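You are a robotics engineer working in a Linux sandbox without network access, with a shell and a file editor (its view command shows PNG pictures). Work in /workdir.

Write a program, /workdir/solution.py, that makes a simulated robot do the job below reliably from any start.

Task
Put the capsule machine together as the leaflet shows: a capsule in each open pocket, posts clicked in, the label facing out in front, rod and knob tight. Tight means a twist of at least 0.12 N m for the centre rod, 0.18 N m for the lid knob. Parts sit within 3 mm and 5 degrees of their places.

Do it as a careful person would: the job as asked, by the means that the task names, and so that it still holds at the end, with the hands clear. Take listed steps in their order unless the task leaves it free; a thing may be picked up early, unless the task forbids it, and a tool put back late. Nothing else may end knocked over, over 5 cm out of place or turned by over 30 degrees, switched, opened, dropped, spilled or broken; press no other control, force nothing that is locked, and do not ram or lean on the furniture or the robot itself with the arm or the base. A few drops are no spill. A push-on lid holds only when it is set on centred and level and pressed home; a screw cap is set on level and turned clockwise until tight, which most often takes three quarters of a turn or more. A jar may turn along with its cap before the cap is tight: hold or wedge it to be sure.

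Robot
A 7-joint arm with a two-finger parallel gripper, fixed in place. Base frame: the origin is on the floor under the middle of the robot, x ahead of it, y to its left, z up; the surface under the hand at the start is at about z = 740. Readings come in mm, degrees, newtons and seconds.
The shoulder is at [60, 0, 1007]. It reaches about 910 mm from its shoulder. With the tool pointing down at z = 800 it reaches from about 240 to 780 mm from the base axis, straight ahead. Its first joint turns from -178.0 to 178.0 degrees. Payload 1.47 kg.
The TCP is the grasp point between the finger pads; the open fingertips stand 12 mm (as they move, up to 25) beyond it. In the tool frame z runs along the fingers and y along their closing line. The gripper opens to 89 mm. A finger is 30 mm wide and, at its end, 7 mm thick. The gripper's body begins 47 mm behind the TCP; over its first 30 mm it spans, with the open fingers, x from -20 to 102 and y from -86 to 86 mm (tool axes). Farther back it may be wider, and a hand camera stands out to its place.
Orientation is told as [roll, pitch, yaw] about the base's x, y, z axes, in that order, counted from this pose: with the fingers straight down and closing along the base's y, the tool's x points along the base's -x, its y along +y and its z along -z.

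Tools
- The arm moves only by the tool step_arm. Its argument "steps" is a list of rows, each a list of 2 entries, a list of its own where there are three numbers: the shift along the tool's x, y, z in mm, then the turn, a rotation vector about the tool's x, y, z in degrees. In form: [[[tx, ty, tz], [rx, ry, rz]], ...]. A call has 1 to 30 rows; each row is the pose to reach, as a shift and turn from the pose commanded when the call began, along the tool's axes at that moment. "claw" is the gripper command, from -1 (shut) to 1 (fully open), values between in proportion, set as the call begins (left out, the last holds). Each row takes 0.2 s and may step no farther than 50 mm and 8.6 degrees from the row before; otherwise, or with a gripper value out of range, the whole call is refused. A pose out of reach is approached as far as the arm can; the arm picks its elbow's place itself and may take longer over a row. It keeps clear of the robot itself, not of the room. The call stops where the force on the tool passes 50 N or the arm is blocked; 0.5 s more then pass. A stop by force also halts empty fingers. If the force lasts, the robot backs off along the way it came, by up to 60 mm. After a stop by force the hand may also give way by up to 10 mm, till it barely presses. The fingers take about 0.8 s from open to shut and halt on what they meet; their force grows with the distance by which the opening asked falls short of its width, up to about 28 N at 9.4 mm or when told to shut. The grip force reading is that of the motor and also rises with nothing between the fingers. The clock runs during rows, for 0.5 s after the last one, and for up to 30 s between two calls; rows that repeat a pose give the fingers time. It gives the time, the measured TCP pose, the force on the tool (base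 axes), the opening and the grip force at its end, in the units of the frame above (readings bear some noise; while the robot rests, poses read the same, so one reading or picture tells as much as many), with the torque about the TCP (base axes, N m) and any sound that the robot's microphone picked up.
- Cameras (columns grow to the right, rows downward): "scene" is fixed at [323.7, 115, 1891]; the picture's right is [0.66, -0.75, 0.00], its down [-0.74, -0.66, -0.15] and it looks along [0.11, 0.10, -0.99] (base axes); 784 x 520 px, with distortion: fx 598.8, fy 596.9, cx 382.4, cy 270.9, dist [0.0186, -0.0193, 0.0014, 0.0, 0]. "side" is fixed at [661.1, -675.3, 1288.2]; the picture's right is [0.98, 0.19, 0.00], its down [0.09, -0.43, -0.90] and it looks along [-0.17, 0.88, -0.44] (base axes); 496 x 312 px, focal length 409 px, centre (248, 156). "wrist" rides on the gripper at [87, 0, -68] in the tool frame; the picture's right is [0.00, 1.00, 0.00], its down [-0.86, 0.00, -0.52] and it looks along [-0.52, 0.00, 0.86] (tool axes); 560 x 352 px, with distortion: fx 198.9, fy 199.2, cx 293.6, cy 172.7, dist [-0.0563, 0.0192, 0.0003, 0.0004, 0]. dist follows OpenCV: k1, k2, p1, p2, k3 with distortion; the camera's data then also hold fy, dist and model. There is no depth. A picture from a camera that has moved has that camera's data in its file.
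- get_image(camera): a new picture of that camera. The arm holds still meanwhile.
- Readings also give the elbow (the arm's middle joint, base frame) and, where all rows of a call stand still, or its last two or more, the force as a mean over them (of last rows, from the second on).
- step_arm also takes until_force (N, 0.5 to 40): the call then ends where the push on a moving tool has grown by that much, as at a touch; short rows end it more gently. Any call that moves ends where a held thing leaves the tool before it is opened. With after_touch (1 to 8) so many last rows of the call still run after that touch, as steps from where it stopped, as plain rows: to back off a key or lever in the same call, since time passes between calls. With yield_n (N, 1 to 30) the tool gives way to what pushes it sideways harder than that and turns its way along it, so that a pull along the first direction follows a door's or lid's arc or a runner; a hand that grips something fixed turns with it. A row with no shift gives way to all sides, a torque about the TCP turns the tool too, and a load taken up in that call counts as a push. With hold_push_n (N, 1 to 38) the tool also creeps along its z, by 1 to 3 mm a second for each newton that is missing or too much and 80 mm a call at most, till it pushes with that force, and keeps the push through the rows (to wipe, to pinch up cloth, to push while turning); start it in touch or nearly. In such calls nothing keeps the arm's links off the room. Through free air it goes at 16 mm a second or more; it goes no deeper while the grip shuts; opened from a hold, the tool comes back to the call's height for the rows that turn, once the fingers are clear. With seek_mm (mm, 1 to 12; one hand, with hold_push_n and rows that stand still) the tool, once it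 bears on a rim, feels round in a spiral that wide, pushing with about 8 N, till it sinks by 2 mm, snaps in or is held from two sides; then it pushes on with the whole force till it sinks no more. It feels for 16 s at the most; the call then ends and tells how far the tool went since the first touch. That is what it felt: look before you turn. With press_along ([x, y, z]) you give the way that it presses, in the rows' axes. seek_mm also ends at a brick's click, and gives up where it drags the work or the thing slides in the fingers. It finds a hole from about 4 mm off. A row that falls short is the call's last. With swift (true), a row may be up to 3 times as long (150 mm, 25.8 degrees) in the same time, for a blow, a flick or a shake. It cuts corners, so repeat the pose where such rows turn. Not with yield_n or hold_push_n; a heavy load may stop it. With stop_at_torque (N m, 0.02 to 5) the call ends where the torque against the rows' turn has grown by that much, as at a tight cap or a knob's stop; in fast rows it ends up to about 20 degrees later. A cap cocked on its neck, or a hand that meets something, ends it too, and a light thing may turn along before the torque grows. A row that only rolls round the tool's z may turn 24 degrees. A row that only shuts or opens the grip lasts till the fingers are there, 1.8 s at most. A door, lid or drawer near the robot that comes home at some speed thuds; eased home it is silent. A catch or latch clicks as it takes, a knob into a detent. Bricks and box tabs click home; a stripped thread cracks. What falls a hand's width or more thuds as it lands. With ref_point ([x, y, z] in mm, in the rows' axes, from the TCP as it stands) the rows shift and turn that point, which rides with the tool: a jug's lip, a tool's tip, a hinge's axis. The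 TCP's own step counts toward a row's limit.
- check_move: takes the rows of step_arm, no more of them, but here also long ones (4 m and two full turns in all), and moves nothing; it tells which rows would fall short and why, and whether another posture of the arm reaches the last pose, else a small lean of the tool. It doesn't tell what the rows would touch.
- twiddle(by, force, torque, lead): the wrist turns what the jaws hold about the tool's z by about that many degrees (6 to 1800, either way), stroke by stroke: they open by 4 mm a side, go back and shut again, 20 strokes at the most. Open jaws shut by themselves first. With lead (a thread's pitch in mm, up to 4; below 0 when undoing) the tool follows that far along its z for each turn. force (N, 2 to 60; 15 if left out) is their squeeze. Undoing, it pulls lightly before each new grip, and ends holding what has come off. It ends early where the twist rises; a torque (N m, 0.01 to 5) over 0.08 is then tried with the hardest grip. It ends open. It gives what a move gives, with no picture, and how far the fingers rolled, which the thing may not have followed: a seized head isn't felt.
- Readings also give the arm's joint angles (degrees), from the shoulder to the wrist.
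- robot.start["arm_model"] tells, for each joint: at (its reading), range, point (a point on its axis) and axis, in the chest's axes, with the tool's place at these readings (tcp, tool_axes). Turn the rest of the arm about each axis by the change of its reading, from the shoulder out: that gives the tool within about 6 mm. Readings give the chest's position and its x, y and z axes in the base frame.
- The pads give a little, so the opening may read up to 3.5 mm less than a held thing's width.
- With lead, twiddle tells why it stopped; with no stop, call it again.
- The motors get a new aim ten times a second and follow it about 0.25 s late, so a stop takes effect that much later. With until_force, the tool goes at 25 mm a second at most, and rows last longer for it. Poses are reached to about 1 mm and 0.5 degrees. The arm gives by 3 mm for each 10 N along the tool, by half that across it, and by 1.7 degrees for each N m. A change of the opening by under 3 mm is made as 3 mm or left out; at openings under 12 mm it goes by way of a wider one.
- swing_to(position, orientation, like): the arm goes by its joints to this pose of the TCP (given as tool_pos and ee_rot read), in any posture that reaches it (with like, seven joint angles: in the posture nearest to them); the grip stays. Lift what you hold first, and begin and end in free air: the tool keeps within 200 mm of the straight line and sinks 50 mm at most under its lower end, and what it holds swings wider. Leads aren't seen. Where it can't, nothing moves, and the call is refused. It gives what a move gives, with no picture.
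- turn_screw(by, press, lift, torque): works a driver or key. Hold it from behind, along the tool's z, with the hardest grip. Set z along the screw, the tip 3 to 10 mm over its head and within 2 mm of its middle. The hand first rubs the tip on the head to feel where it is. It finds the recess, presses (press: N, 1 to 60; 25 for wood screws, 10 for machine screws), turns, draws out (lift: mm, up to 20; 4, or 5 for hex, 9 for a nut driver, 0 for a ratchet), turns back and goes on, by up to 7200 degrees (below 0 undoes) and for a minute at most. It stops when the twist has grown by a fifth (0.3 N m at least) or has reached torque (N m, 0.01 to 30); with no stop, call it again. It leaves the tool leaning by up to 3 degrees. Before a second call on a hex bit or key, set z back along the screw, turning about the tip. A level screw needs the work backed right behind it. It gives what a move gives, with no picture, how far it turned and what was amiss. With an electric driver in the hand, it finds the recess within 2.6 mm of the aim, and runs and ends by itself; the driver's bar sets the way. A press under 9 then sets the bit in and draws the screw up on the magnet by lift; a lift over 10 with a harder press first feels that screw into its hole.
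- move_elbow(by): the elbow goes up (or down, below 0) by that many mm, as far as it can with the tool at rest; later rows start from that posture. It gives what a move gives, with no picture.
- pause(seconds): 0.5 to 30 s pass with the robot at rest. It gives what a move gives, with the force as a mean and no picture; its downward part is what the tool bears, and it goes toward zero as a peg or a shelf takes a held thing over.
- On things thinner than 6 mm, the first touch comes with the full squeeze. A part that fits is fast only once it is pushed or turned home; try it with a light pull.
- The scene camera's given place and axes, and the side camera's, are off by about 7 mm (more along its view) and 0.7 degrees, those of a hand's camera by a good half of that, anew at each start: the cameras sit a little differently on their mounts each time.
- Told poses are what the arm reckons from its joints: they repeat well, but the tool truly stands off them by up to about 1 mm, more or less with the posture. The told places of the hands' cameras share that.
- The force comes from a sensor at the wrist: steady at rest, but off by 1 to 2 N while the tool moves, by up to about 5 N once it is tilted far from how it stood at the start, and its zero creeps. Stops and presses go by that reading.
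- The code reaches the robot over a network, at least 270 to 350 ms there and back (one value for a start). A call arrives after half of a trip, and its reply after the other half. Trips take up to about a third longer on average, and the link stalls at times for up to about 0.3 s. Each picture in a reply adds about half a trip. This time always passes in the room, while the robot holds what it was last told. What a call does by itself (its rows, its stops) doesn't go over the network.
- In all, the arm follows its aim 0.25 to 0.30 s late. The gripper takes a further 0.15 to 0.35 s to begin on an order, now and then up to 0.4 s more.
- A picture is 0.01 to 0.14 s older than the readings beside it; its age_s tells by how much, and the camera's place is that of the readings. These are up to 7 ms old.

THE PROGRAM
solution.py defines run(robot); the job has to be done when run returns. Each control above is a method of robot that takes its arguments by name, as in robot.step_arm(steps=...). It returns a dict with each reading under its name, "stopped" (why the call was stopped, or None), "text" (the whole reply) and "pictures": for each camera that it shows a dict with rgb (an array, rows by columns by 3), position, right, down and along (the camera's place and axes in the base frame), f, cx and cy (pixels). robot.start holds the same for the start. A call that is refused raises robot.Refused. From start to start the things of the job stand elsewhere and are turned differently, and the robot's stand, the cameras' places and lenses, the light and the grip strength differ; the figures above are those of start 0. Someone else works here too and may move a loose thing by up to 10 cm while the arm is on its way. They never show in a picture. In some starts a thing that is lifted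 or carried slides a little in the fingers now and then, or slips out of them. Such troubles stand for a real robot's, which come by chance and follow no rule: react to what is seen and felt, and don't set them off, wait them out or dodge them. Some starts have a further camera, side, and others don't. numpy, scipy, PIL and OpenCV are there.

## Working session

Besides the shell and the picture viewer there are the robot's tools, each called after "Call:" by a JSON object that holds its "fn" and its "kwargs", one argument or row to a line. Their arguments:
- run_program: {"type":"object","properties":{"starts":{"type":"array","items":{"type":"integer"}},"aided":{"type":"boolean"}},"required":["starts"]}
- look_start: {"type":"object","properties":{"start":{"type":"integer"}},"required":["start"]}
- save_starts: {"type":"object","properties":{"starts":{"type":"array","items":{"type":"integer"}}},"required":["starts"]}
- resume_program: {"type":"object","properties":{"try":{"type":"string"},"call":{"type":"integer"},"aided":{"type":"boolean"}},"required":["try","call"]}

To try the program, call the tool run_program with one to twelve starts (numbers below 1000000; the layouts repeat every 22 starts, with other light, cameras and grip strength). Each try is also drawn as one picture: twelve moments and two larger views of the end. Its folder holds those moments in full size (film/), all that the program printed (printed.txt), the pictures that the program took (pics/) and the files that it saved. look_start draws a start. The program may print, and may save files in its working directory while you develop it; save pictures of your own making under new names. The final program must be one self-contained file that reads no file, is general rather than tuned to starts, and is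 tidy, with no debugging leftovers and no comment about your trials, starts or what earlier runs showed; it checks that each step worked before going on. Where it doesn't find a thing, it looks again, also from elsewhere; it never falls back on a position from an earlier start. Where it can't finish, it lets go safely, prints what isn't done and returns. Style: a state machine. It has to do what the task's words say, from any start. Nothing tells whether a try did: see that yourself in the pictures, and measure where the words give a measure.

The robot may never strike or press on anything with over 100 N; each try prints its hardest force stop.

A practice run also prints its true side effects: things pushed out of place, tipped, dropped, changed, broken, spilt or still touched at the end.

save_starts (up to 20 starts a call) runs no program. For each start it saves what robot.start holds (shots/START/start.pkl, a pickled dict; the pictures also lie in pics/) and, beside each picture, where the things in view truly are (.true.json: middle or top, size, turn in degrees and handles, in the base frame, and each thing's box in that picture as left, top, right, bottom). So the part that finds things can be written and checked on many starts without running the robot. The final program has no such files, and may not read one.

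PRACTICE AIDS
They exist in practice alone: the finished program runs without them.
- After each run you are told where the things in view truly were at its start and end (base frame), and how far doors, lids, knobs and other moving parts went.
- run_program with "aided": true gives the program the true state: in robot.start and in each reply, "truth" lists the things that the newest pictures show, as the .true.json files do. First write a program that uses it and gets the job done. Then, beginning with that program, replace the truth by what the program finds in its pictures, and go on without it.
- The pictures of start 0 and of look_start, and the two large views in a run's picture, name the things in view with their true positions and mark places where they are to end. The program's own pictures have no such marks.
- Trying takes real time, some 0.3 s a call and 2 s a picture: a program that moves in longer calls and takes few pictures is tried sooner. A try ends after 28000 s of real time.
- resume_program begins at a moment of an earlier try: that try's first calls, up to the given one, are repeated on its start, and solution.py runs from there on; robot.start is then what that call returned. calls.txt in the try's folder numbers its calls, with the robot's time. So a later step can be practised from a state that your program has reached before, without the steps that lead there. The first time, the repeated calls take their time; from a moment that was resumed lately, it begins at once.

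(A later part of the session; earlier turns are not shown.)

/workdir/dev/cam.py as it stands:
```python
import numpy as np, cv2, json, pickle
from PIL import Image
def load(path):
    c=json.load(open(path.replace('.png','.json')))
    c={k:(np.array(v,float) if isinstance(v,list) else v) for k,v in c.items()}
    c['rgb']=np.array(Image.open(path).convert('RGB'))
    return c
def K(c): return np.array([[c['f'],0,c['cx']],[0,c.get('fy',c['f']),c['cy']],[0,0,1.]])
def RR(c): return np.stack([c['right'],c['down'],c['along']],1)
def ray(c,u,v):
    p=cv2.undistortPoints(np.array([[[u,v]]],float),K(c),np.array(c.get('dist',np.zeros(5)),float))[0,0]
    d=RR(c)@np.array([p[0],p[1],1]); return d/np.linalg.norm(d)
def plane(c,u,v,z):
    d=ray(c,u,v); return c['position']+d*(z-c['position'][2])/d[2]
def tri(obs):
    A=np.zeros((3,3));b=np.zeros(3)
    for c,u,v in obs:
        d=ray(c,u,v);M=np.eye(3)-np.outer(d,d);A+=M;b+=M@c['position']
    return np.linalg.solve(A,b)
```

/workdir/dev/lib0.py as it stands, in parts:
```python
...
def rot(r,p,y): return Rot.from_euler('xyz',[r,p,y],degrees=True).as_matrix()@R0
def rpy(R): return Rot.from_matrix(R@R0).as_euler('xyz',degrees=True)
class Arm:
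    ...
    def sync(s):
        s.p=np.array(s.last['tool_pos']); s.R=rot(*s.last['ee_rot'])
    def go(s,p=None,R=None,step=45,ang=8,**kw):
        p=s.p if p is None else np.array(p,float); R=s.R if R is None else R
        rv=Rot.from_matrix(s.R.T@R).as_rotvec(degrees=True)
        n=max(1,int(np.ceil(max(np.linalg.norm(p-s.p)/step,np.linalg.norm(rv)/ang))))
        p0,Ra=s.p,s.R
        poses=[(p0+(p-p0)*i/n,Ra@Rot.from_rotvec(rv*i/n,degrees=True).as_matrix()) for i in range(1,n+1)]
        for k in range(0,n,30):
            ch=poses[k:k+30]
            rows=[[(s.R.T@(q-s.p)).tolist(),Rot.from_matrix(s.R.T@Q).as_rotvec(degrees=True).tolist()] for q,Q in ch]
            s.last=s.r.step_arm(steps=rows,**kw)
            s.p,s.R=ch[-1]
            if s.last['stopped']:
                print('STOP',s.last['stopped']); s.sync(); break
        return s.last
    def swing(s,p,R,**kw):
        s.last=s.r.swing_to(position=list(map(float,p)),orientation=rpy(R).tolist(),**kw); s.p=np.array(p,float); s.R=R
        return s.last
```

Call:
{"fn": "run_program", "kwargs": {
  "starts": [0],
  "aided": true
}}

```text
start 0: the program ran to its end; ended at 29 s after 23 calls; force stops 0; side effects: none; picture: runs/004_start0/film.png
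truly, at the start (base frame, mm): machine body middle [489.0, 265.0, 790.0], turned -46.0 degrees; coin drawer middle [418.0, 113.0, 777.0], turned -134.0 degrees; coin mechanism middle [554.0, 130.0, 769.0], turned 107.0 degrees; deck plate middle [431.0, 445.0, 754.0], turned 127.0 degrees; capsule wheel middle [272.0, 309.0, 755.0], turned 154.0 degrees; brush plate middle [670.0, 223.0, 761.0], turned 80.0 degrees; toy capsule middle [510.0, 22.0, 756.0], turned -26.0 degrees; toy capsule middle [765.0, -35.0, 756.0], turned -6.0 degrees; toy capsule middle [615.0, -36.0, 756.0], turned -30.0 degrees; plain pane middle [273.0, 640.0, 797.0], turned 40.0 degrees; plain pane middle [297.0, 611.0, 797.0], turned 40.0 degrees; plain pane middle [322.0, 581.0, 797.0], turned 40.0 degrees; front pane middle [346.0, 552.0, 797.0], turned 40.0 degrees; machine lid middle [862.0, 98.0, 753.0], turned -176.0 degrees; corner post middle [184.0, 559.0, 806.0], turned -50.0 degrees; corner post middle [219.0, 517.0, 806.0], turned -50.0 degrees
truly, at the end (base frame, mm): machine body middle [489.0, 265.0, 790.0], turned -46.0 degrees; coin drawer middle [418.0, 113.0, 777.0], turned -134.0 degrees; coin mechanism middle [554.0, 130.0, 769.0], turned 107.0 degrees; deck plate middle [431.0, 445.0, 754.0], turned 127.0 degrees; capsule wheel middle [272.0, 309.0, 755.0], turned 154.0 degrees; brush plate middle [670.0, 223.0, 761.0], turned 80.0 degrees; toy capsule middle [510.0, 22.0, 756.0], turned -26.0 degrees; toy capsule middle [765.0, -35.0, 756.0], turned -6.0 degrees; toy capsule middle [615.0, -36.0, 756.0], turned -30.0 degrees; plain pane middle [273.0, 640.0, 797.0], turned 40.0 degrees; plain pane middle [297.0, 611.0, 797.0], turned 40.0 degrees; plain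 pane middle [322.0, 581.0, 797.0], turned 40.0 degrees; front pane middle [346.0, 552.0, 797.0], turned 40.0 degrees; machine lid middle [862.0, 98.0, 753.0], turned -176.0 degrees; corner post middle [184.0, 559.0, 806.0], turned -50.0 degrees; corner post middle [219.0, 517.0, 806.0], turned -50.0 degrees
['Refused', 'start']
clock: 3.0
tool_pos: [617.0, 403.0, 1064.3]
ee_rot: [0.3, -28.8, 42.3]
ft_force: [0.1, 0.2, -0.3]
moment: [-0.05, -0.01, -0.03]
gripper_width: 88.8
gripper_force: 0.0
joint angles: [0.3, 26.5, 44.5, 84.5, -20.9, 47.9, -175.3]
elbow: [223.9, 38.0, 1251.9]
joints allow a turn about the tool's z of: [360.0, -10.0]
chest position: [0.2, -0.0, 1007.0]
chest axes: [[1.0, 0.0, 0.0], [0.0, 1.0, 0.0], [0.0, 0.0, 1.0]] dict_keys(['stopped', 'text', 'clock', 'tool_pos', 'ee_rot', 'ft_force', 'moment', 'gripper_width', 'gripper_force', 'joint angles', 'elbow', "joints allow a turn about the tool's z of", 'chest position', 'chest axes', 'truth', 'pictures']) dict_keys([]) 1.7455508708953857
[ 616.82590879  402.876708   1064.66429688] [617.0, 403.0, 1064.3] [0.3, -28.8, 42.3] [0.3, 26.5, 44.5, 84.5, -20.9, 47.9, -175.3]
taken dict_keys(['stopped', 'text', 'taken', 'truth', 'pictures']) 0.6751508712768555
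[652.17098431 435.26450255 967.70429688] [651.9, 435.0, 968.3] [0.2, -28.8, 42.3] [8.3, 39.7, 37.8, 79.9, -29.2, 40.2, -171.1]
[634.34874045 595.25784655 982.16429688] [635.7, 578.6, 982.5] [-0.3, -29.2, 42.5] [40.6, 68.7, 29.5, 20.0, -31.9, 64.8, -171.2]
[722.17546744 499.41179277 982.16429688] [709.3, 495.1, 982.9] [-0.1, -29.5, 42.3] [27.1, 70.0, 53.1, 23.1, -50.7, 65.9, -176.5]
[810.00219443 403.56573898 982.16429688] [719.3, 481.3, 979.3] [-0.1, -29.4, 42.4] [23.8, 71.9, 65.5, 24.1, -62.5, 67.7, -176.4]
[780.51110096 376.54213068 912.88429688] [691.0, 454.3, 910.1] [-0.1, -29.5, 42.4] [0.6, 67.1, 67.8, 65.0, -69.7, 53.3, -159.6]
[692.68437397 472.38818446 912.88429688] [604.6, 549.6, 909.3] [-0.1, -29.4, 42.4] [11.6, 64.1, 64.2, 66.7, -71.4, 53.6, -146.9]
[604.85764698 568.23423825 912.88429688] [515.5, 645.8, 908.4] [-0.1, -29.3, 42.5] [28.0, 66.4, 62.2, 57.6, -74.2, 58.3, -138.7]
[577.34245677 543.0212117  888.24429688] [487.9, 622.2, 884.3] [-0.2, -29.5, 42.4] [20.8, 61.7, 61.3, 73.7, -76.6, 53.1, -129.9]
[665.16918376 447.17515791 888.24429688] [574.6, 527.0, 883.5] [-0.2, -29.5, 42.4] [4.5, 60.5, 64.0, 81.2, -75.1, 48.4, -139.0]
[752.99591075 351.32910413 888.24429688] [662.2, 431.7, 885.0] [-0.2, -29.5, 42.5] [-7.2, 63.4, 66.6, 79.7, -71.9, 47.2, -153.2]
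```

```bash
cd /workdir; ls runs/004_start0 runs/004_start0/*/; cat runs/004_start0/calls.txt | cut -c1-200 | head; cat > dev/mont.py <<'E'
import sys,numpy as np
from PIL import Image
def mont(files,cols,scale,out='/workdir/m.png'):
    ims=[Image.open(f).convert('RGB') if isinstance(f,str) else Image.fromarray(f) for f in files]
    ims=[i.resize((int(i.width*scale),int(i.height*scale)),Image.LANCZOS) for i in ims]
    w=max(i.width for i in ims);h=max(i.height for i in ims)
    rows=(len(ims)+cols-1)//cols
    M=Image.new('RGB',(w*cols,h*rows))
    for k,i in enumerate(ims): M.paste(i,(k%cols*w,k//cols*h))
    M.save(out)
if __name__=='__main__': mont(sys.argv[3:],int(sys.argv[1]),float(sys.argv[2]))
E
python3 dev/mont.py 3 1 runs/004_start0/pics/*wrist.png
```

```text
runs/004_start0:
calls.txt
film
film.png
pics
printed.txt
solution.py

runs/004_start0/film/:
00_0s.png
01_0s.png
02_6s.png
03_6s.png
04_11s.png
05_11s.png
06_18s.png
07_18s.png
08_25s.png
09_25s.png
10_29s.png
11_29s.png

runs/004_start0/pics/:
000_scene.json
000_scene.png
000_side.json
000_side.png
000_wrist.json
000_wrist.png
002_wrist.json
002_wrist.png
005_wrist.json
005_wrist.png
007_wrist.json
007_wrist.png
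009_wrist.json
009_wrist.png
012_wrist.json
012_wrist.png
014_wrist.json
014_wrist.png
017_wrist.json
017_wrist.png
019_wrist.json
019_wrist.png
021_wrist.json
021_wrist.png
024_wrist.json
024_wrist.png
026_wrist.json
026_wrist.png
027_side.json
027_side.png
1 3.0 s step_arm
2 3.3 s get_image
3 5.7 s step_arm
4 6.0 s get_image
5 8.2 s step_arm
6 8.5 s get_image
7 10.4 s step_arm
8 10.7 s get_image
9 13.0 s step_arm
10 13.3 s get_image
```

View /workdir/m.png

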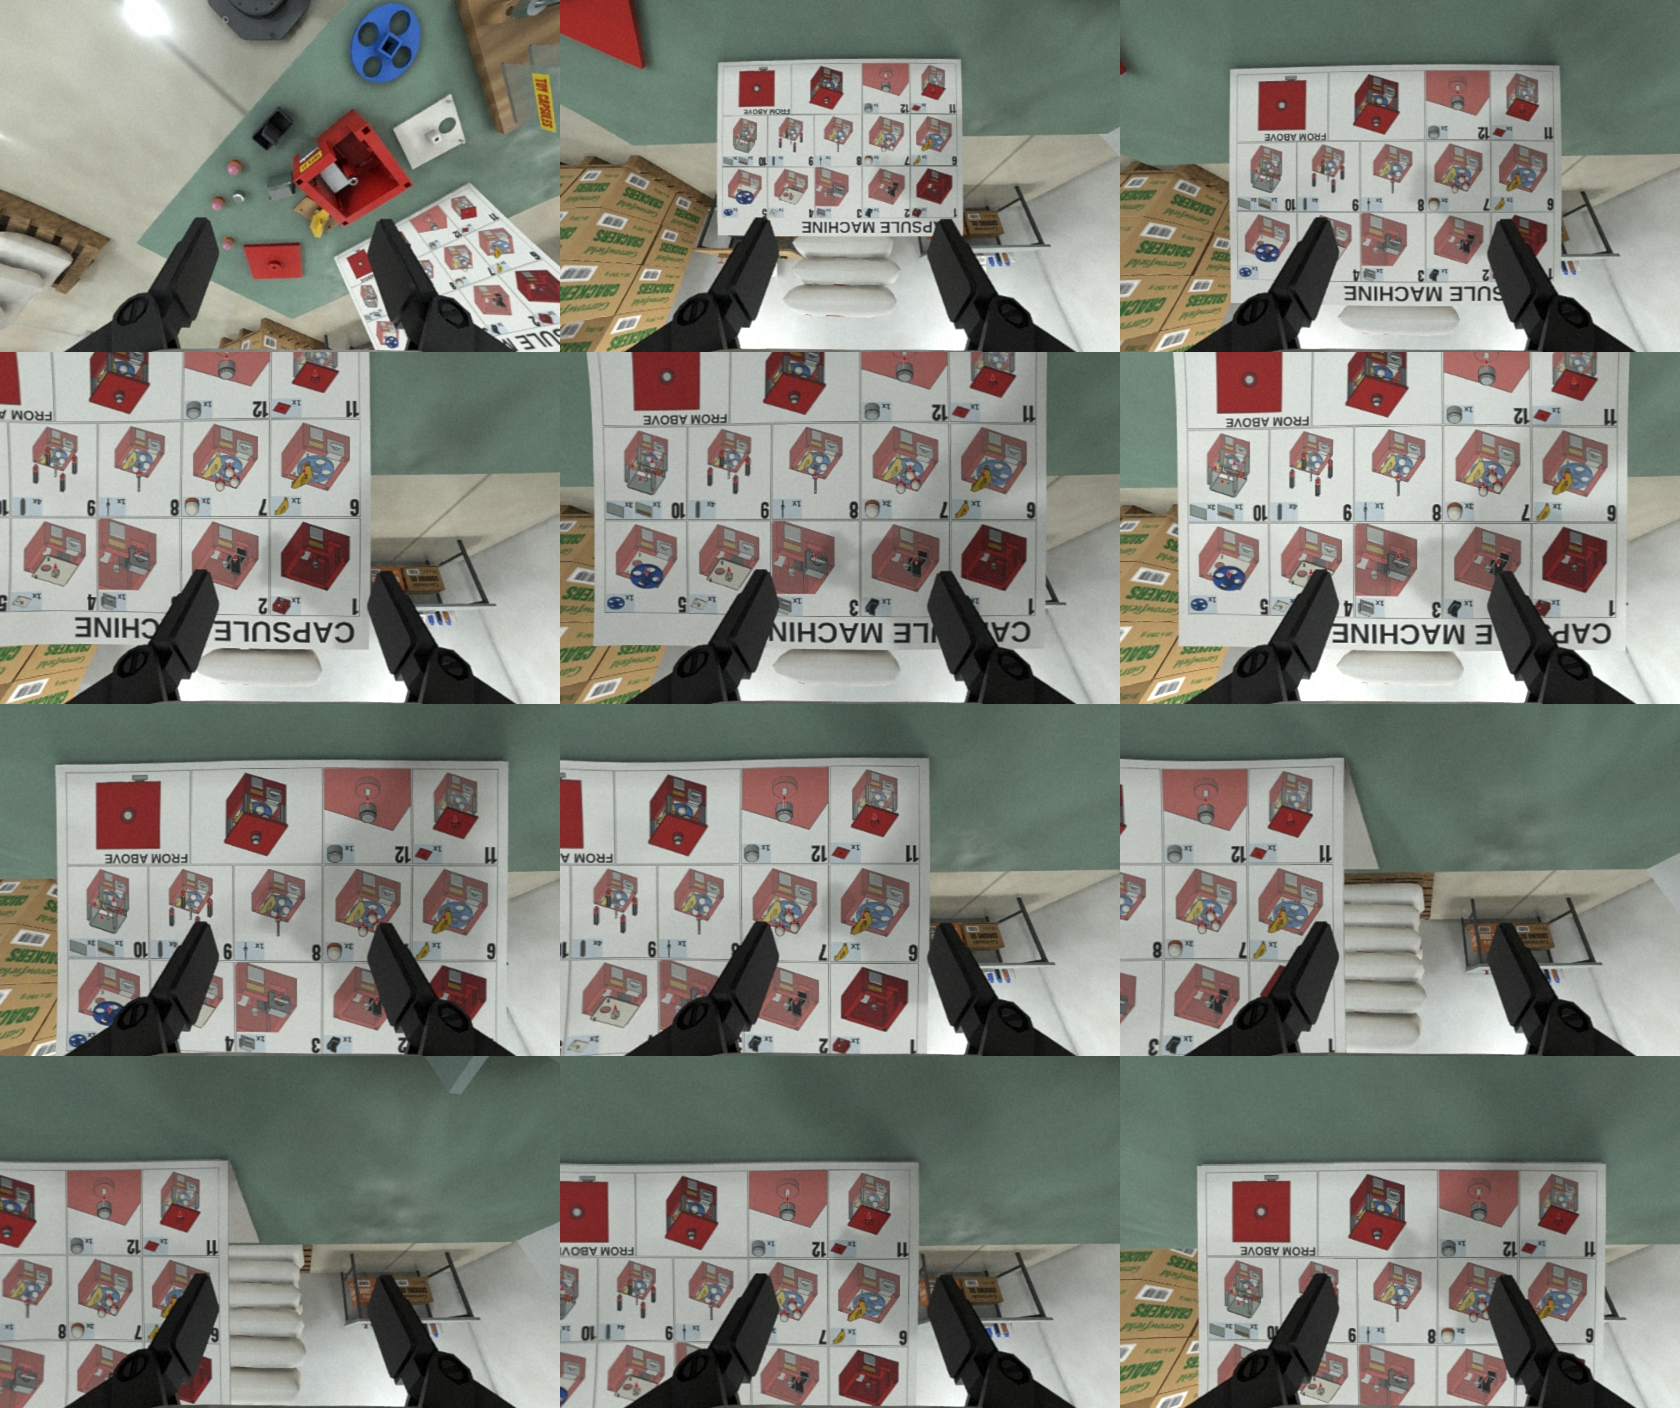

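```bash
cd /workdir/dev; cat > sr.py <<'E'
from cam import *
import glob,sys
fs=sorted(glob.glob(sys.argv[1]))
def und(f,s=4):
    c=load(f);k=K(c);k2=k.copy();k2[:2]*=s
    m1,m2=cv2.initUndistortRectifyMap(k,c['dist'],None,k2,(560*s,352*s),cv2.CV_32F)
    return cv2.remap(c['rgb'],m1,m2,cv2.INTER_CUBIC)[::-1,::-1].copy()
ims=[und(f) for f in fs[2:]]
ref=ims[3]
ref=cv2.copyMakeBorder(ref,0,200,0,0,cv2.BORDER_CONSTANT)
sift=cv2.SIFT_create();k0,d0=sift.detectAndCompute(ref,None)
acc=np.zeros(ref.shape);W=np.zeros(ref.shape[:2])
for im in ims[1:]:
    g=cv2.cvtColor(im,cv2.COLOR_RGB2GRAY)
    dark=cv2.morphologyEx((im.max(2)<50).astype(np.uint8),cv2.MORPH_OPEN,np.ones((45,45)));dark=cv2.dilate(dark,np.ones((61,61)))
    k,d=sift.detectAndCompute(im,1-dark)
    m=[a for a,b in cv2.BFMatcher().knnMatch(d,d0,k=2) if a.distance<.7*b.distance]
    H,inl=cv2.findHomography(np.float32([k[a.queryIdx].pt for a in m]),np.float32([k0[a.trainIdx].pt for a in m]),cv2.RANSAC,2)
    print(inl.sum())
    w=cv2.warpPerspective((1-dark).astype(np.float32),H,ref.shape[1::-1])
    acc+=cv2.warpPerspective(im,H,ref.shape[1::-1],flags=cv2.INTER_CUBIC)*w[...,None];W+=w
o=acc/np.maximum(W,1e-3)[...,None]
o=o+1.3*(o-cv2.GaussianBlur(o,(0,0),3))
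o=(np.clip(o/200,0,1)**.8*255).astype(np.uint8)
Image.fromarray(o[320:1550,200:2000]).save('../m.png')
E
python3 sr.py '../runs/004_start0/pics/*wrist.png'
```

```text
323
516
1964
309
245
108
84
182
209
```

View /workdir/m.png

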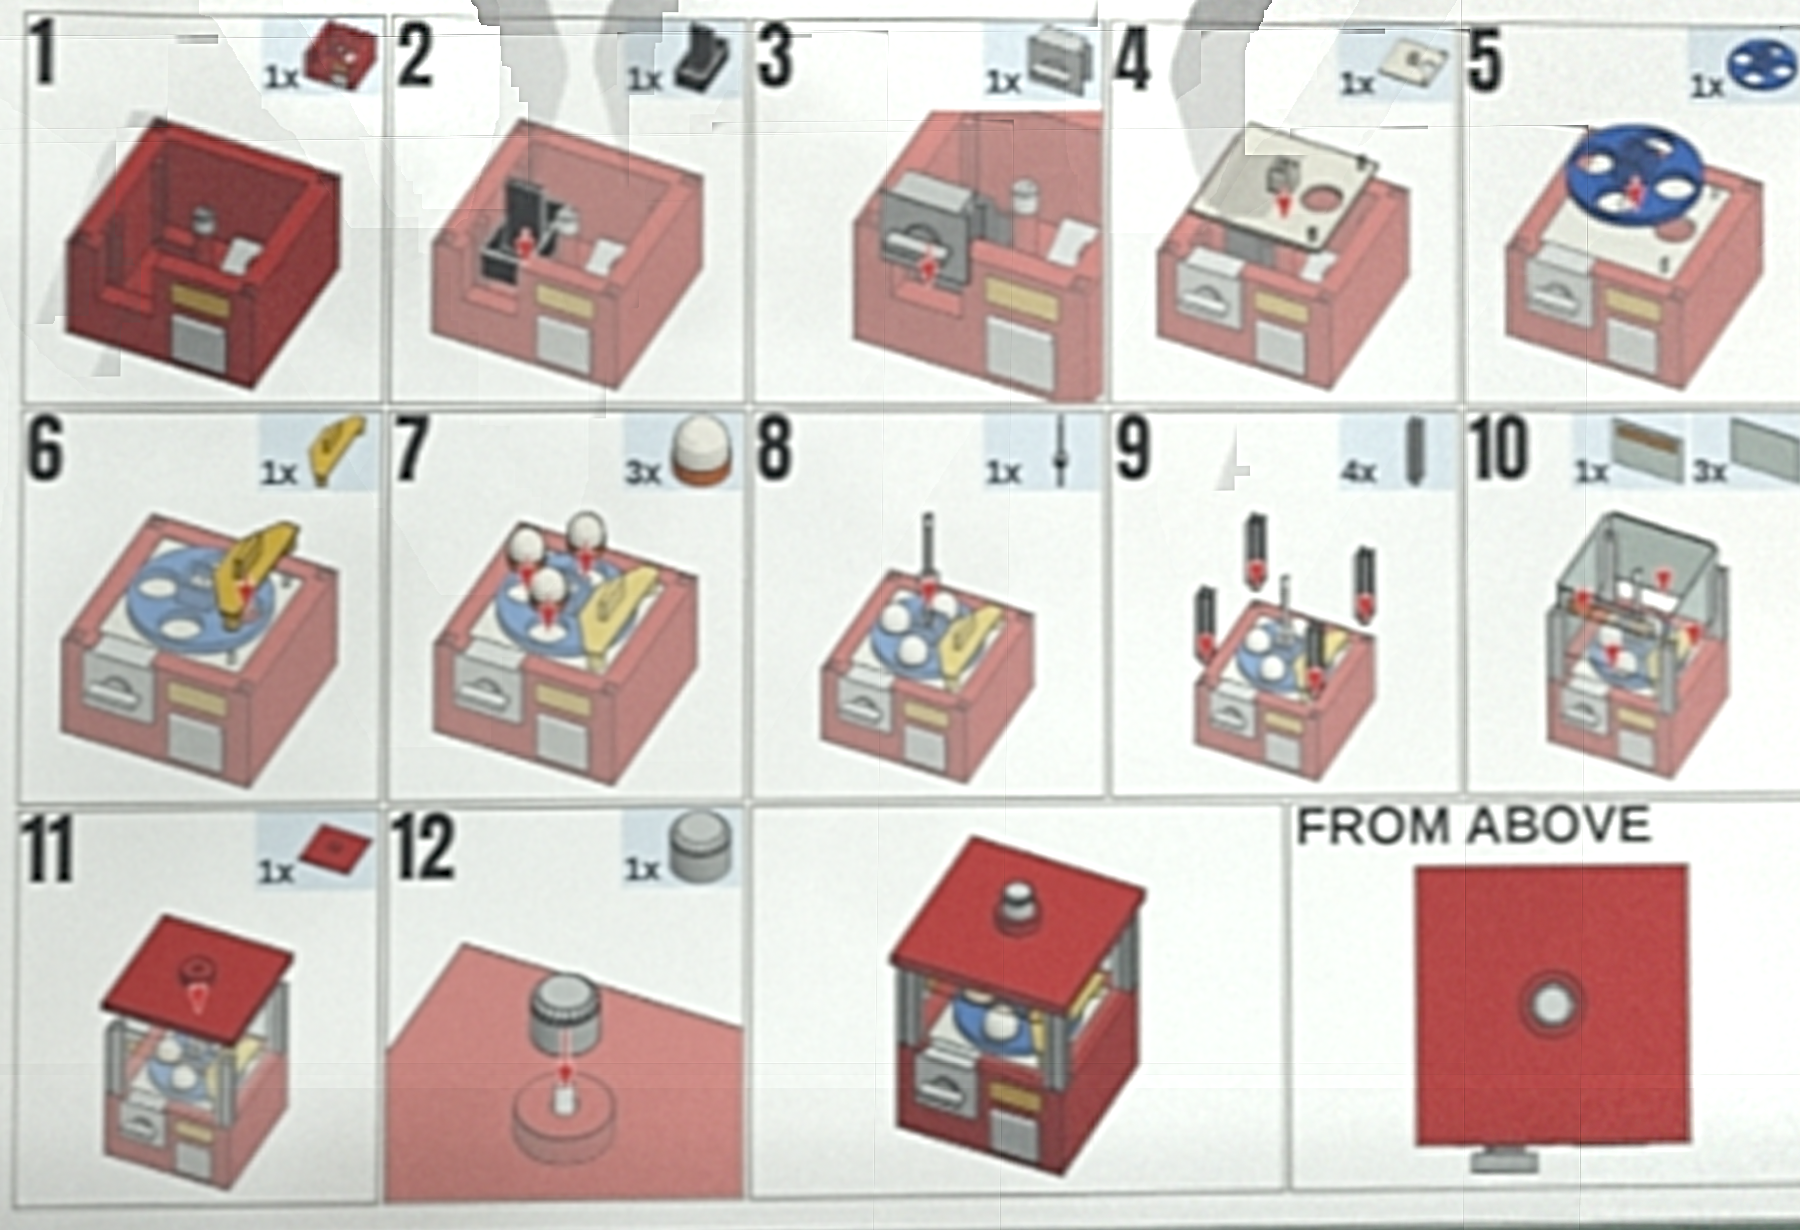

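```bash
cd /workdir; cp m.png dev/leaflet.png; python3 - <<'E'
import re
s=open('dev/lib0.py').read()
s=s.replace("""                print('STOP',s.last['stopped']); s.sync(); break
""","""                print('STOP',s.last['stopped']); s.sync(); break
            if np.linalg.norm(np.array(s.last['tool_pos'])-s.p)>4 or np.degrees(Rot.from_matrix(s.R.T@rot(*s.last['ee_rot'])).magnitude())>2:
                print('SHORT',s.p,rpy(s.R),s.last['text']); s.sync(); break
""")
open('dev/lib0.py','w').write(s)
E
cat > dev/kin.py <<'E'
import numpy as np,pickle
from scipy.spatial.transform import Rotation as Rot
m=pickle.load(open('/workdir/shots/0/start.pkl','rb'))['arm_model']
def fk(q,m=m):
    R=np.eye(3);t=np.zeros(3);pts=[];axs=[]
    for a,p,ax,qi in zip(m['at'],m['point'],m['axis'],q):
        p=np.array(p);ax=np.array(ax)/np.linalg.norm(ax)
        pts.append(R@p+t);axs.append(R@ax)
        Q=Rot.from_rotvec(ax*np.radians(qi-a)).as_matrix()
        t=t+R@(p-Q@p);R=R@Q
    return R@np.array(m['tcp'])+t,R@np.array(m['tool_axes']).T,np.array(pts),np.array(axs)
if __name__=='__main__':
    np.set_printoptions(precision=2,suppress=True)
    for x in fk([0]*7): print(x)
E
python3 dev/kin.py
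```

```text
[-40.83   0.06 882.36]
[[-1.  0.  0.]
 [-0. -1.  0.]
 [ 0.  0.  1.]]
[[ 60.     0.     0.  ]
 [ 60.     0.     0.  ]
 [ 60.01   0.04 292.99]
 [112.51  -0.02 293.01]
 [ 35.03   0.03 635.57]
 [ 35.03   0.03 635.57]
 [-40.86   0.04 732.56]]
[[ 0.  0.  1.]
 [-0.  1.  0.]
 [-0.  0.  1.]
 [-0.  1. -0.]
 [ 0.  0.  1.]
 [ 0.  1. -0.]
 [ 0.  0.  1.]]
```

View /workdir/runs/004_start0/film.png

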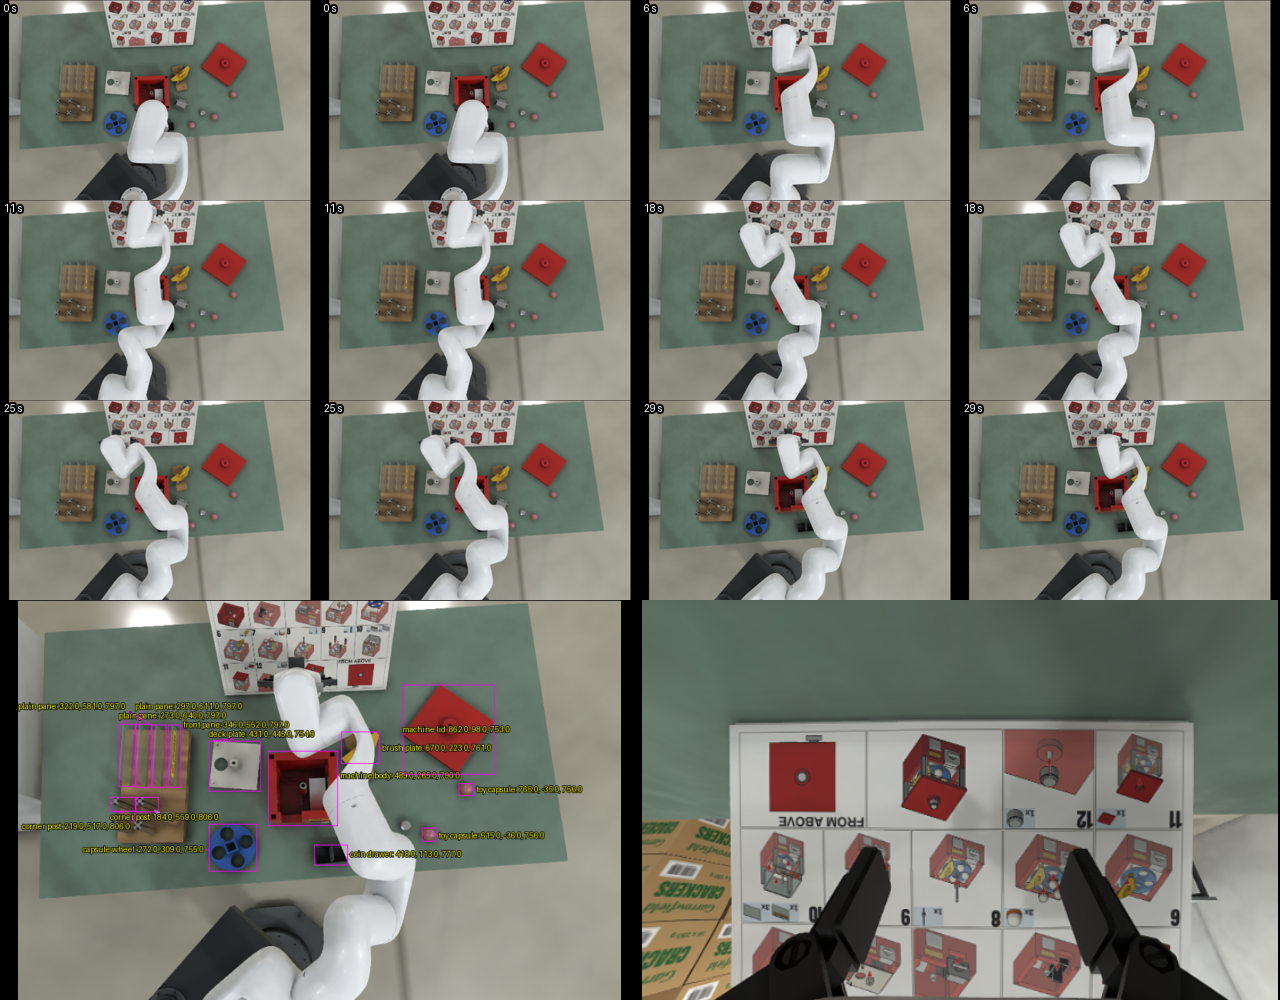

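```bash
cd /workdir; cat >> dev/lib0.py <<'E'
class Kin:
    def __init__(s,start):
        m=start['arm_model']; s.m=m; s.base=np.array(start['chest position']); s.lim=np.array(m['range'])
    def fk(s,q):
        m=s.m;R=np.eye(3);t=np.zeros(3);pts=[];axs=[]
        for a,p,ax,qi in zip(m['at'],m['point'],m['axis'],q):
            p=np.array(p);ax=np.array(ax)/np.linalg.norm(ax)
            pts.append(R@p+t);axs.append(R@ax)
            Q=cv2.Rodrigues(ax*np.radians(qi-a))[0]
            t=t+R@(p-Q@p);R=R@Q
        return R@np.array(m['tcp'])+t+s.base,R@np.array(m['tool_axes']).T,np.array(pts)+s.base,np.array(axs)
    def ik(s,p,R,q3=0.):
        az=np.degrees(np.arctan2(p[1],p[0]-60)); yaw=np.degrees(np.arctan2(-R[1,0],-R[0,0]))
        q=np.array([az,20,q3,100,0,60,(az-yaw)%360-180.]); free=[0,1,3,4,5,6]
        for it in range(60):
            t,Q,pts,axs=s.fk(q)
            e=np.r_[(p-t)/300,cv2.Rodrigues(R@Q.T)[0].ravel()]
            if np.linalg.norm(e)<1e-3: break
            J=np.vstack([np.cross(axs,t-pts).T/300,axs.T])[:,free]
            d=np.linalg.solve(J.T@J+1e-4*np.eye(6),J.T@e); d*=min(1,.3/np.abs(d).max())
            q[free]+=np.degrees(d); q[3]=max(q[3],28)
        else: return None
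        q[6]=(q[6]+180)%360-180
        if np.any(q<s.lim[:,0]+1) or np.any(q>s.lim[:,1]-1): return None
        return q
E
cat dev/lib0.py > solution.py; cat >> solution.py <<'E'
def run(robot):
    a=Arm(robot); K=Kin(robot.start)
    T=[('body',(489,265),840,-46),('drawer',(418,113),815,-134),('mech',(554,130),798,107),('deck',(431,445),768,127),('wheel',(272,309),770,154),('brush',(670,223),783,80),('knob',(590,20),772,0),('posts',(185,495),900,40),('panes',(320,580),847,40)]
    for name,xy,top,y0 in T:
        az=np.degrees(np.arctan2(xy[1],xy[0]-60))
        yaws=sorted([(y0+20+k*90-az)%360 for k in range(4)] if name not in('body',) else [(y0+k*45-az)%360 for k in range(8)])
        first=True
        for y in yaws:
            y=np.clip(y,15,345)+az
            R=rot(0,0,y)
            z=max(top+35,870 if name in('posts','panes','body') else 860)
            p=np.r_[xy,z]-R[:,0]*(15 if name!='body' else 0)
            q=K.ik(p,R)
            if q is None: print('skip',name,y); continue
            if first:
                a.go(np.r_[a.p[:2],1000]); 
                a.swing(np.r_[p[:2],1000],R,like=K.ik(np.r_[p[:2],1000],R).tolist()); first=False
            r=a.go(p,R)
            print(name,round(y),r['clock'],r['joint angles'],q.round())
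            robot.get_image(camera='wrist')
    a.go(np.r_[a.p[:2],1000])
    for p,R in [((760,90,860),rot(0,20,187)),((740,90,830),rot(20,0,97+180)),((700,80,830),rot(0,-20,20))]:
        p=np.array(p,float);q=K.ik(p,R);print(q)
        if q is None: continue
        a.go(np.r_[a.p[:2],950]);a.swing(np.r_[p[:2],950],R,like=q.tolist());a.go(p,R);robot.get_image(camera='wrist')
E
```

```text
(no output)
```

Call:
{"fn": "run_program", "kwargs": {
  "starts": [0]
}}

```text
start 0: the program ran to its end; ended at 223 s after 111 calls; force stops 0; side effects: none; picture: runs/005_start0/film.png
truly, at the start (base frame, mm): machine body middle [489.0, 265.0, 790.0], turned -46.0 degrees; coin drawer middle [418.0, 113.0, 777.0], turned -134.0 degrees; coin mechanism middle [554.0, 130.0, 769.0], turned 107.0 degrees; deck plate middle [431.0, 445.0, 754.0], turned 127.0 degrees; capsule wheel middle [272.0, 309.0, 755.0], turned 154.0 degrees; brush plate middle [670.0, 223.0, 761.0], turned 80.0 degrees; toy capsule middle [510.0, 22.0, 756.0], turned -26.0 degrees; toy capsule middle [765.0, -35.0, 756.0], turned -6.0 degrees; toy capsule middle [615.0, -36.0, 756.0], turned -30.0 degrees; plain pane middle [273.0, 640.0, 797.0], turned 40.0 degrees; plain pane middle [297.0, 611.0, 797.0], turned 40.0 degrees; plain pane middle [322.0, 581.0, 797.0], turned 40.0 degrees; front pane middle [346.0, 552.0, 797.0], turned 40.0 degrees; machine lid middle [862.0, 98.0, 753.0], turned -176.0 degrees; corner post middle [184.0, 559.0, 806.0], turned -50.0 degrees; corner post middle [219.0, 517.0, 806.0], turned -50.0 degrees
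truly, at the end (base frame, mm): machine body middle [489.0, 265.0, 790.0], turned -46.0 degrees; coin drawer middle [418.0, 113.0, 777.0], turned -134.0 degrees; coin mechanism middle [554.0, 130.0, 769.0], turned 107.0 degrees; deck plate middle [431.0, 445.0, 754.0], turned 127.0 degrees; capsule wheel middle [272.0, 309.0, 755.0], turned 154.0 degrees; brush plate middle [670.0, 223.0, 761.0], turned 80.0 degrees; toy capsule middle [510.0, 22.0, 756.0], turned -26.0 degrees; toy capsule middle [765.0, -35.0, 756.0], turned -6.0 degrees; toy capsule middle [615.0, -36.0, 756.0], turned -30.0 degrees; plain pane middle [273.0, 640.0, 797.0], turned 40.0 degrees; plain pane middle [297.0, 611.0, 797.0], turned 40.0 degrees; plain pane middle [322.0, 581.0, 797.0], turned 40.0 degrees; front pane middle [346.0, 552.0, 797.0], turned 40.0 degrees; machine lid middle [862.0, 98.0, 753.0], turned -176.0 degrees; corner post middle [184.0, 559.0, 806.0], turned -50.0 degrees; corner post middle [219.0, 517.0, 806.0], turned -50.0 degrees
 84.8 [40.1, 27.3, 13.6, 99.3, -7.9, 54.2, 89.8] [52. 27.  0. 99.  0. 54. 85.]
deck 237 88.8 [25.4, 27.3, 28.4, 102.3, -15.6, 54.3, 3.0] [ 50.  24.   0. 103.   0.  53.  -7.]
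deck 327 92.6 [12.6, 35.8, 44.5, 96.8, -28.5, 59.4, -80.6] [ 49.  27.   0.  98.   0.  54. -98.]
wheel 84 102.0 [51.7, -6.0, 5.0, 142.8, 0.4, 43.1, 152.5] [ 57.  -6.   0. 143.   0.  43. 153.]
wheel 174 105.8 [56.7, -9.8, 0.9, 146.8, 0.1, 43.0, 63.2] [ 58. -10.   0. 147.   0.  43.  64.]
wheel 264 109.5 [66.2, -11.4, -11.9, 148.2, -3.5, 42.8, -27.0] [ 54. -11.   0. 148.   0.  43. -30.]
wheel 354 113.3 [72.0, -7.5, -18.6, 144.0, -3.2, 43.1, -118.4] [  54.   -7.    0.  144.    0.   43. -120.]
brush 100 122.6 [23.1, 42.2, -2.5, 74.2, 1.9, 64.0, 100.4] [ 21.  42.   0.  74.   0.  64. 101.]
brush 190 126.4 [9.2, 38.9, 15.3, 81.0, -10.6, 61.5, 15.9] [20. 38.  0. 81.  0. 61. 10.]
brush 280 130.2 [-1.2, 44.6, 29.8, 75.5, -22.6, 65.7, -69.4] [ 19.  41.   0.  77.   0.  63. -81.]
brush 365 133.8 [-5.9, 53.1, 43.9, 67.8, -35.6, 71.9, -148.5] [  20.   45.    0.   70.    0.   66. -165.]
knob 20 144.8 [5.2, 21.0, -2.8, 108.0, 1.2, 51.1, 161.7] [  3.  21.   0. 108.   0.  51. 163.]
knob 110 148.6 [-7.4, 18.0, 12.0, 112.9, -5.0, 49.5, 77.3] [  4.  18.   0. 113.   0.  50.  74.]
knob 200 152.3 [-19.5, 17.1, 22.5, 115.2, -8.6, 49.1, -12.4] [  2.  16.   0. 115.   0.  49. -18.]
knob 290 156.0 [-32.6, 23.4, 36.5, 110.0, -17.3, 52.0, -97.3] [   1.   19.    0.  110.    0.   50. -109.]
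posts 150 164.7 [75.7, 10.1, 1.9, 109.8, -0.5, 60.1, 107.6] [ 77.  10.   0. 110.   0.  60. 107.]
posts 240 168.4 [67.4, 6.8, 9.2, 114.4, -1.2, 58.8, 17.0] [ 76.   7.   0. 114.   0.  59.  16.]
posts 330 172.3 [65.0, 8.8, 9.6, 111.8, -1.5, 59.6, -75.0] [ 74.   9.   0. 112.   0.  60. -76.]
posts 420 176.1 [57.4, 12.7, 19.6, 107.3, -4.9, 60.7, -161.1] [  75.   12.    0.  107.    0.   61. -165.]
panes 150 185.4 [67.0, 37.4, 0.2, 78.2, 0.0, 64.4, 97.3] [67. 37.  0. 79.  0. 64. 97.]
panes 240 189.1 [53.7, 34.7, 16.4, 84.2, -10.6, 62.7, 12.1] [66. 34.  0. 84.  0. 62.  6.]
panes 330 193.7 [42.2, 40.7, 31.9, 79.0, -22.1, 66.4, -73.4] [ 65.  37.   0.  80.   0.  64. -85.]
panes 411 197.3 [37.8, 48.7, 44.5, 72.1, -33.6, 72.1, -148.6] [  66.   40.    0.   74.    0.   66. -165.]
[ 7.347478   39.15833402  0.         86.20711997 -0.21273711 34.63395592
  0.5023388 ]
[  7.57003974  38.13195697   0.          93.39958301  -0.41551666
  28.46875995 -89.09801349]
[  6.5237109   31.43400759   0.         104.39223805  10.83605556
  25.07503903 157.47375101]
```

```bash
cd /workdir; ls runs/005_start0/pics/*wrist.png | xargs -n1 basename | tr '\n' ' '; F=($(ls runs/005_start0/pics/*wrist.png)); python3 dev/mont.py 2 1.7 ${F[@]:1:8}
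```

```text
000_wrist.png 005_wrist.png 007_wrist.png 010_wrist.png 012_wrist.png 015_wrist.png 017_wrist.png 020_wrist.png 022_wrist.png 027_wrist.png 030_wrist.png 032_wrist.png 035_wrist.png 040_wrist.png 043_wrist.png 045_wrist.png 048_wrist.png 053_wrist.png 056_wrist.png 058_wrist.png 061_wrist.png 066_wrist.png 069_wrist.png 071_wrist.png 074_wrist.png 079_wrist.png 081_wrist.png 084_wrist.png 086_wrist.png 091_wrist.png 093_wrist.png 096_wrist.png 098_wrist.png 103_wrist.png 105_wrist.png 108_wrist.png 110_wrist.png 115_wrist.png 117_wrist.png 120_wrist.png 122_wrist.png 128_wrist.png 132_wrist.png 137_wrist.png 
```

View /workdir/m.png

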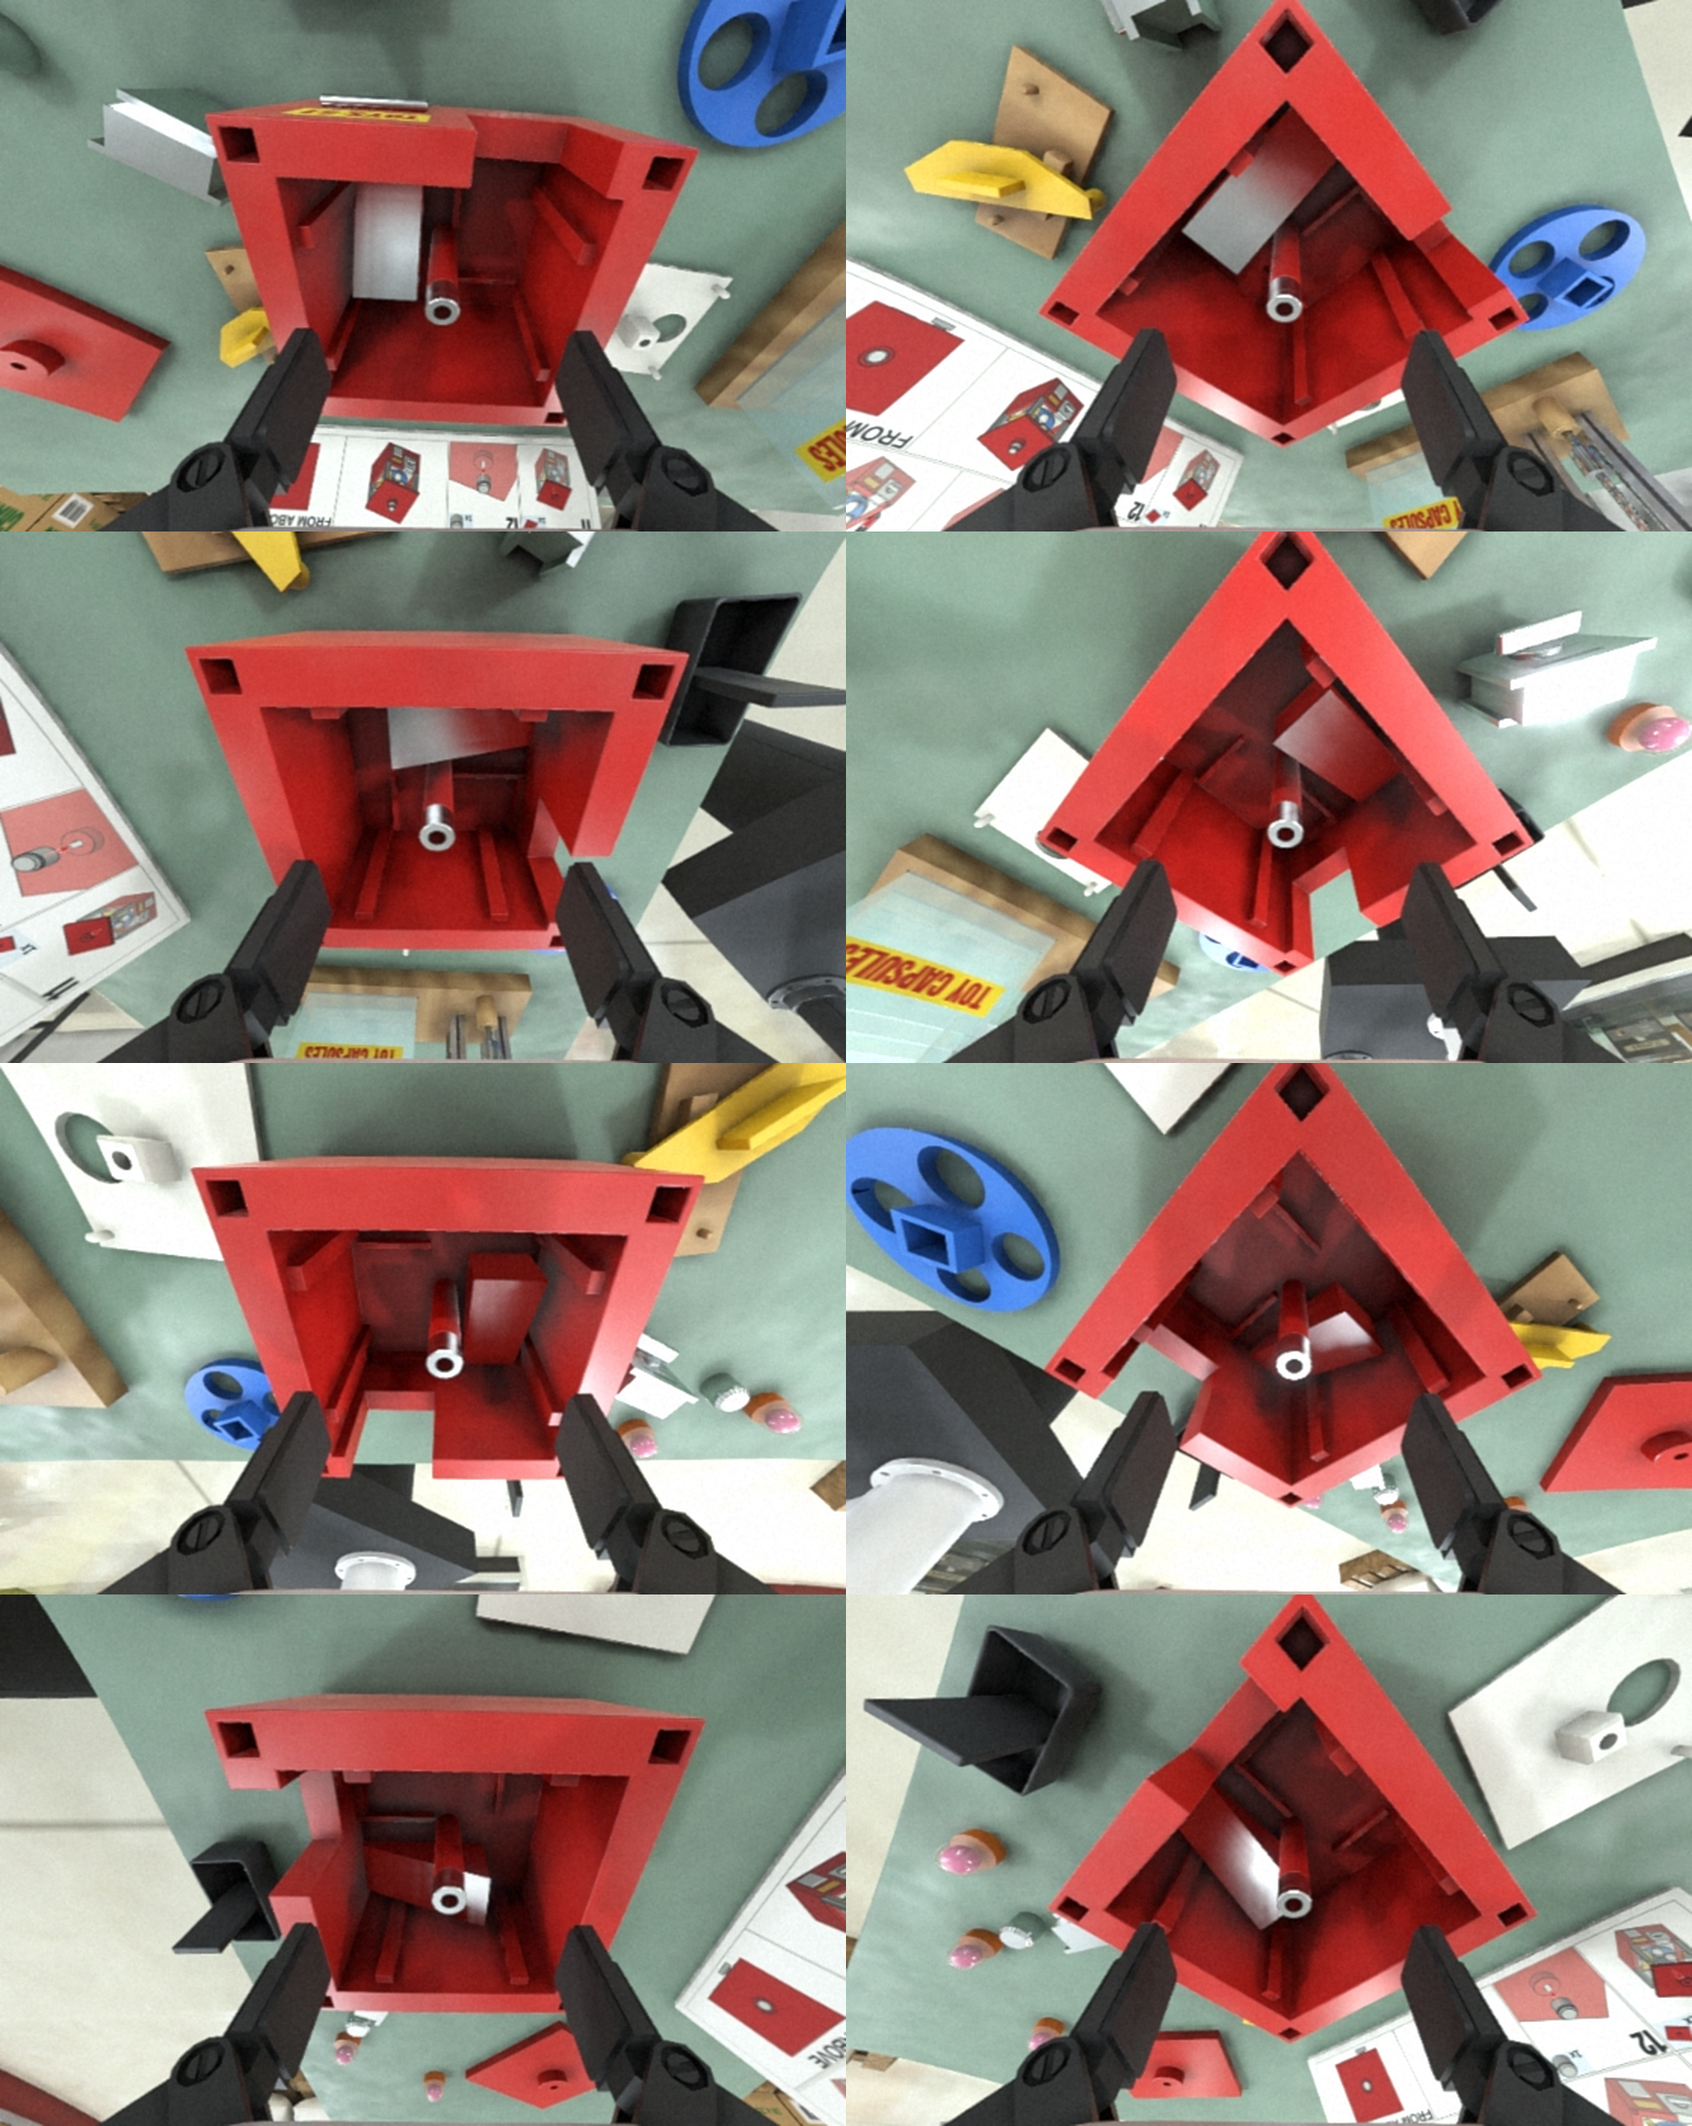

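```bash
cd /workdir/dev; cat > crop.py <<'E'
import sys,glob,numpy as np
from PIL import Image
from mont import mont
# crop.py dir cols scale x0 y0 x1 y1 out idx...
F=sorted(glob.glob(sys.argv[1]+'/pics/*wrist.png'))
x0,y0,x1,y1=map(int,sys.argv[4:8])
mont([np.array(Image.open(F[int(i)]).convert('RGB'))[y0:y1,x0:x1] for i in sys.argv[9:]],int(sys.argv[2]),float(sys.argv[3]),'/workdir/'+sys.argv[8])
E
python3 crop.py ../runs/005_start0 4 2.8 210 100 370 260 m.png 9 10 11 12 13 14 15 16;python3 crop.py ../runs/005_start0 4 2.2 190 70 390 240 m2.png 17 18 19 20 21 22 23 24 25 26 27 28
```

```text
(no output)
```

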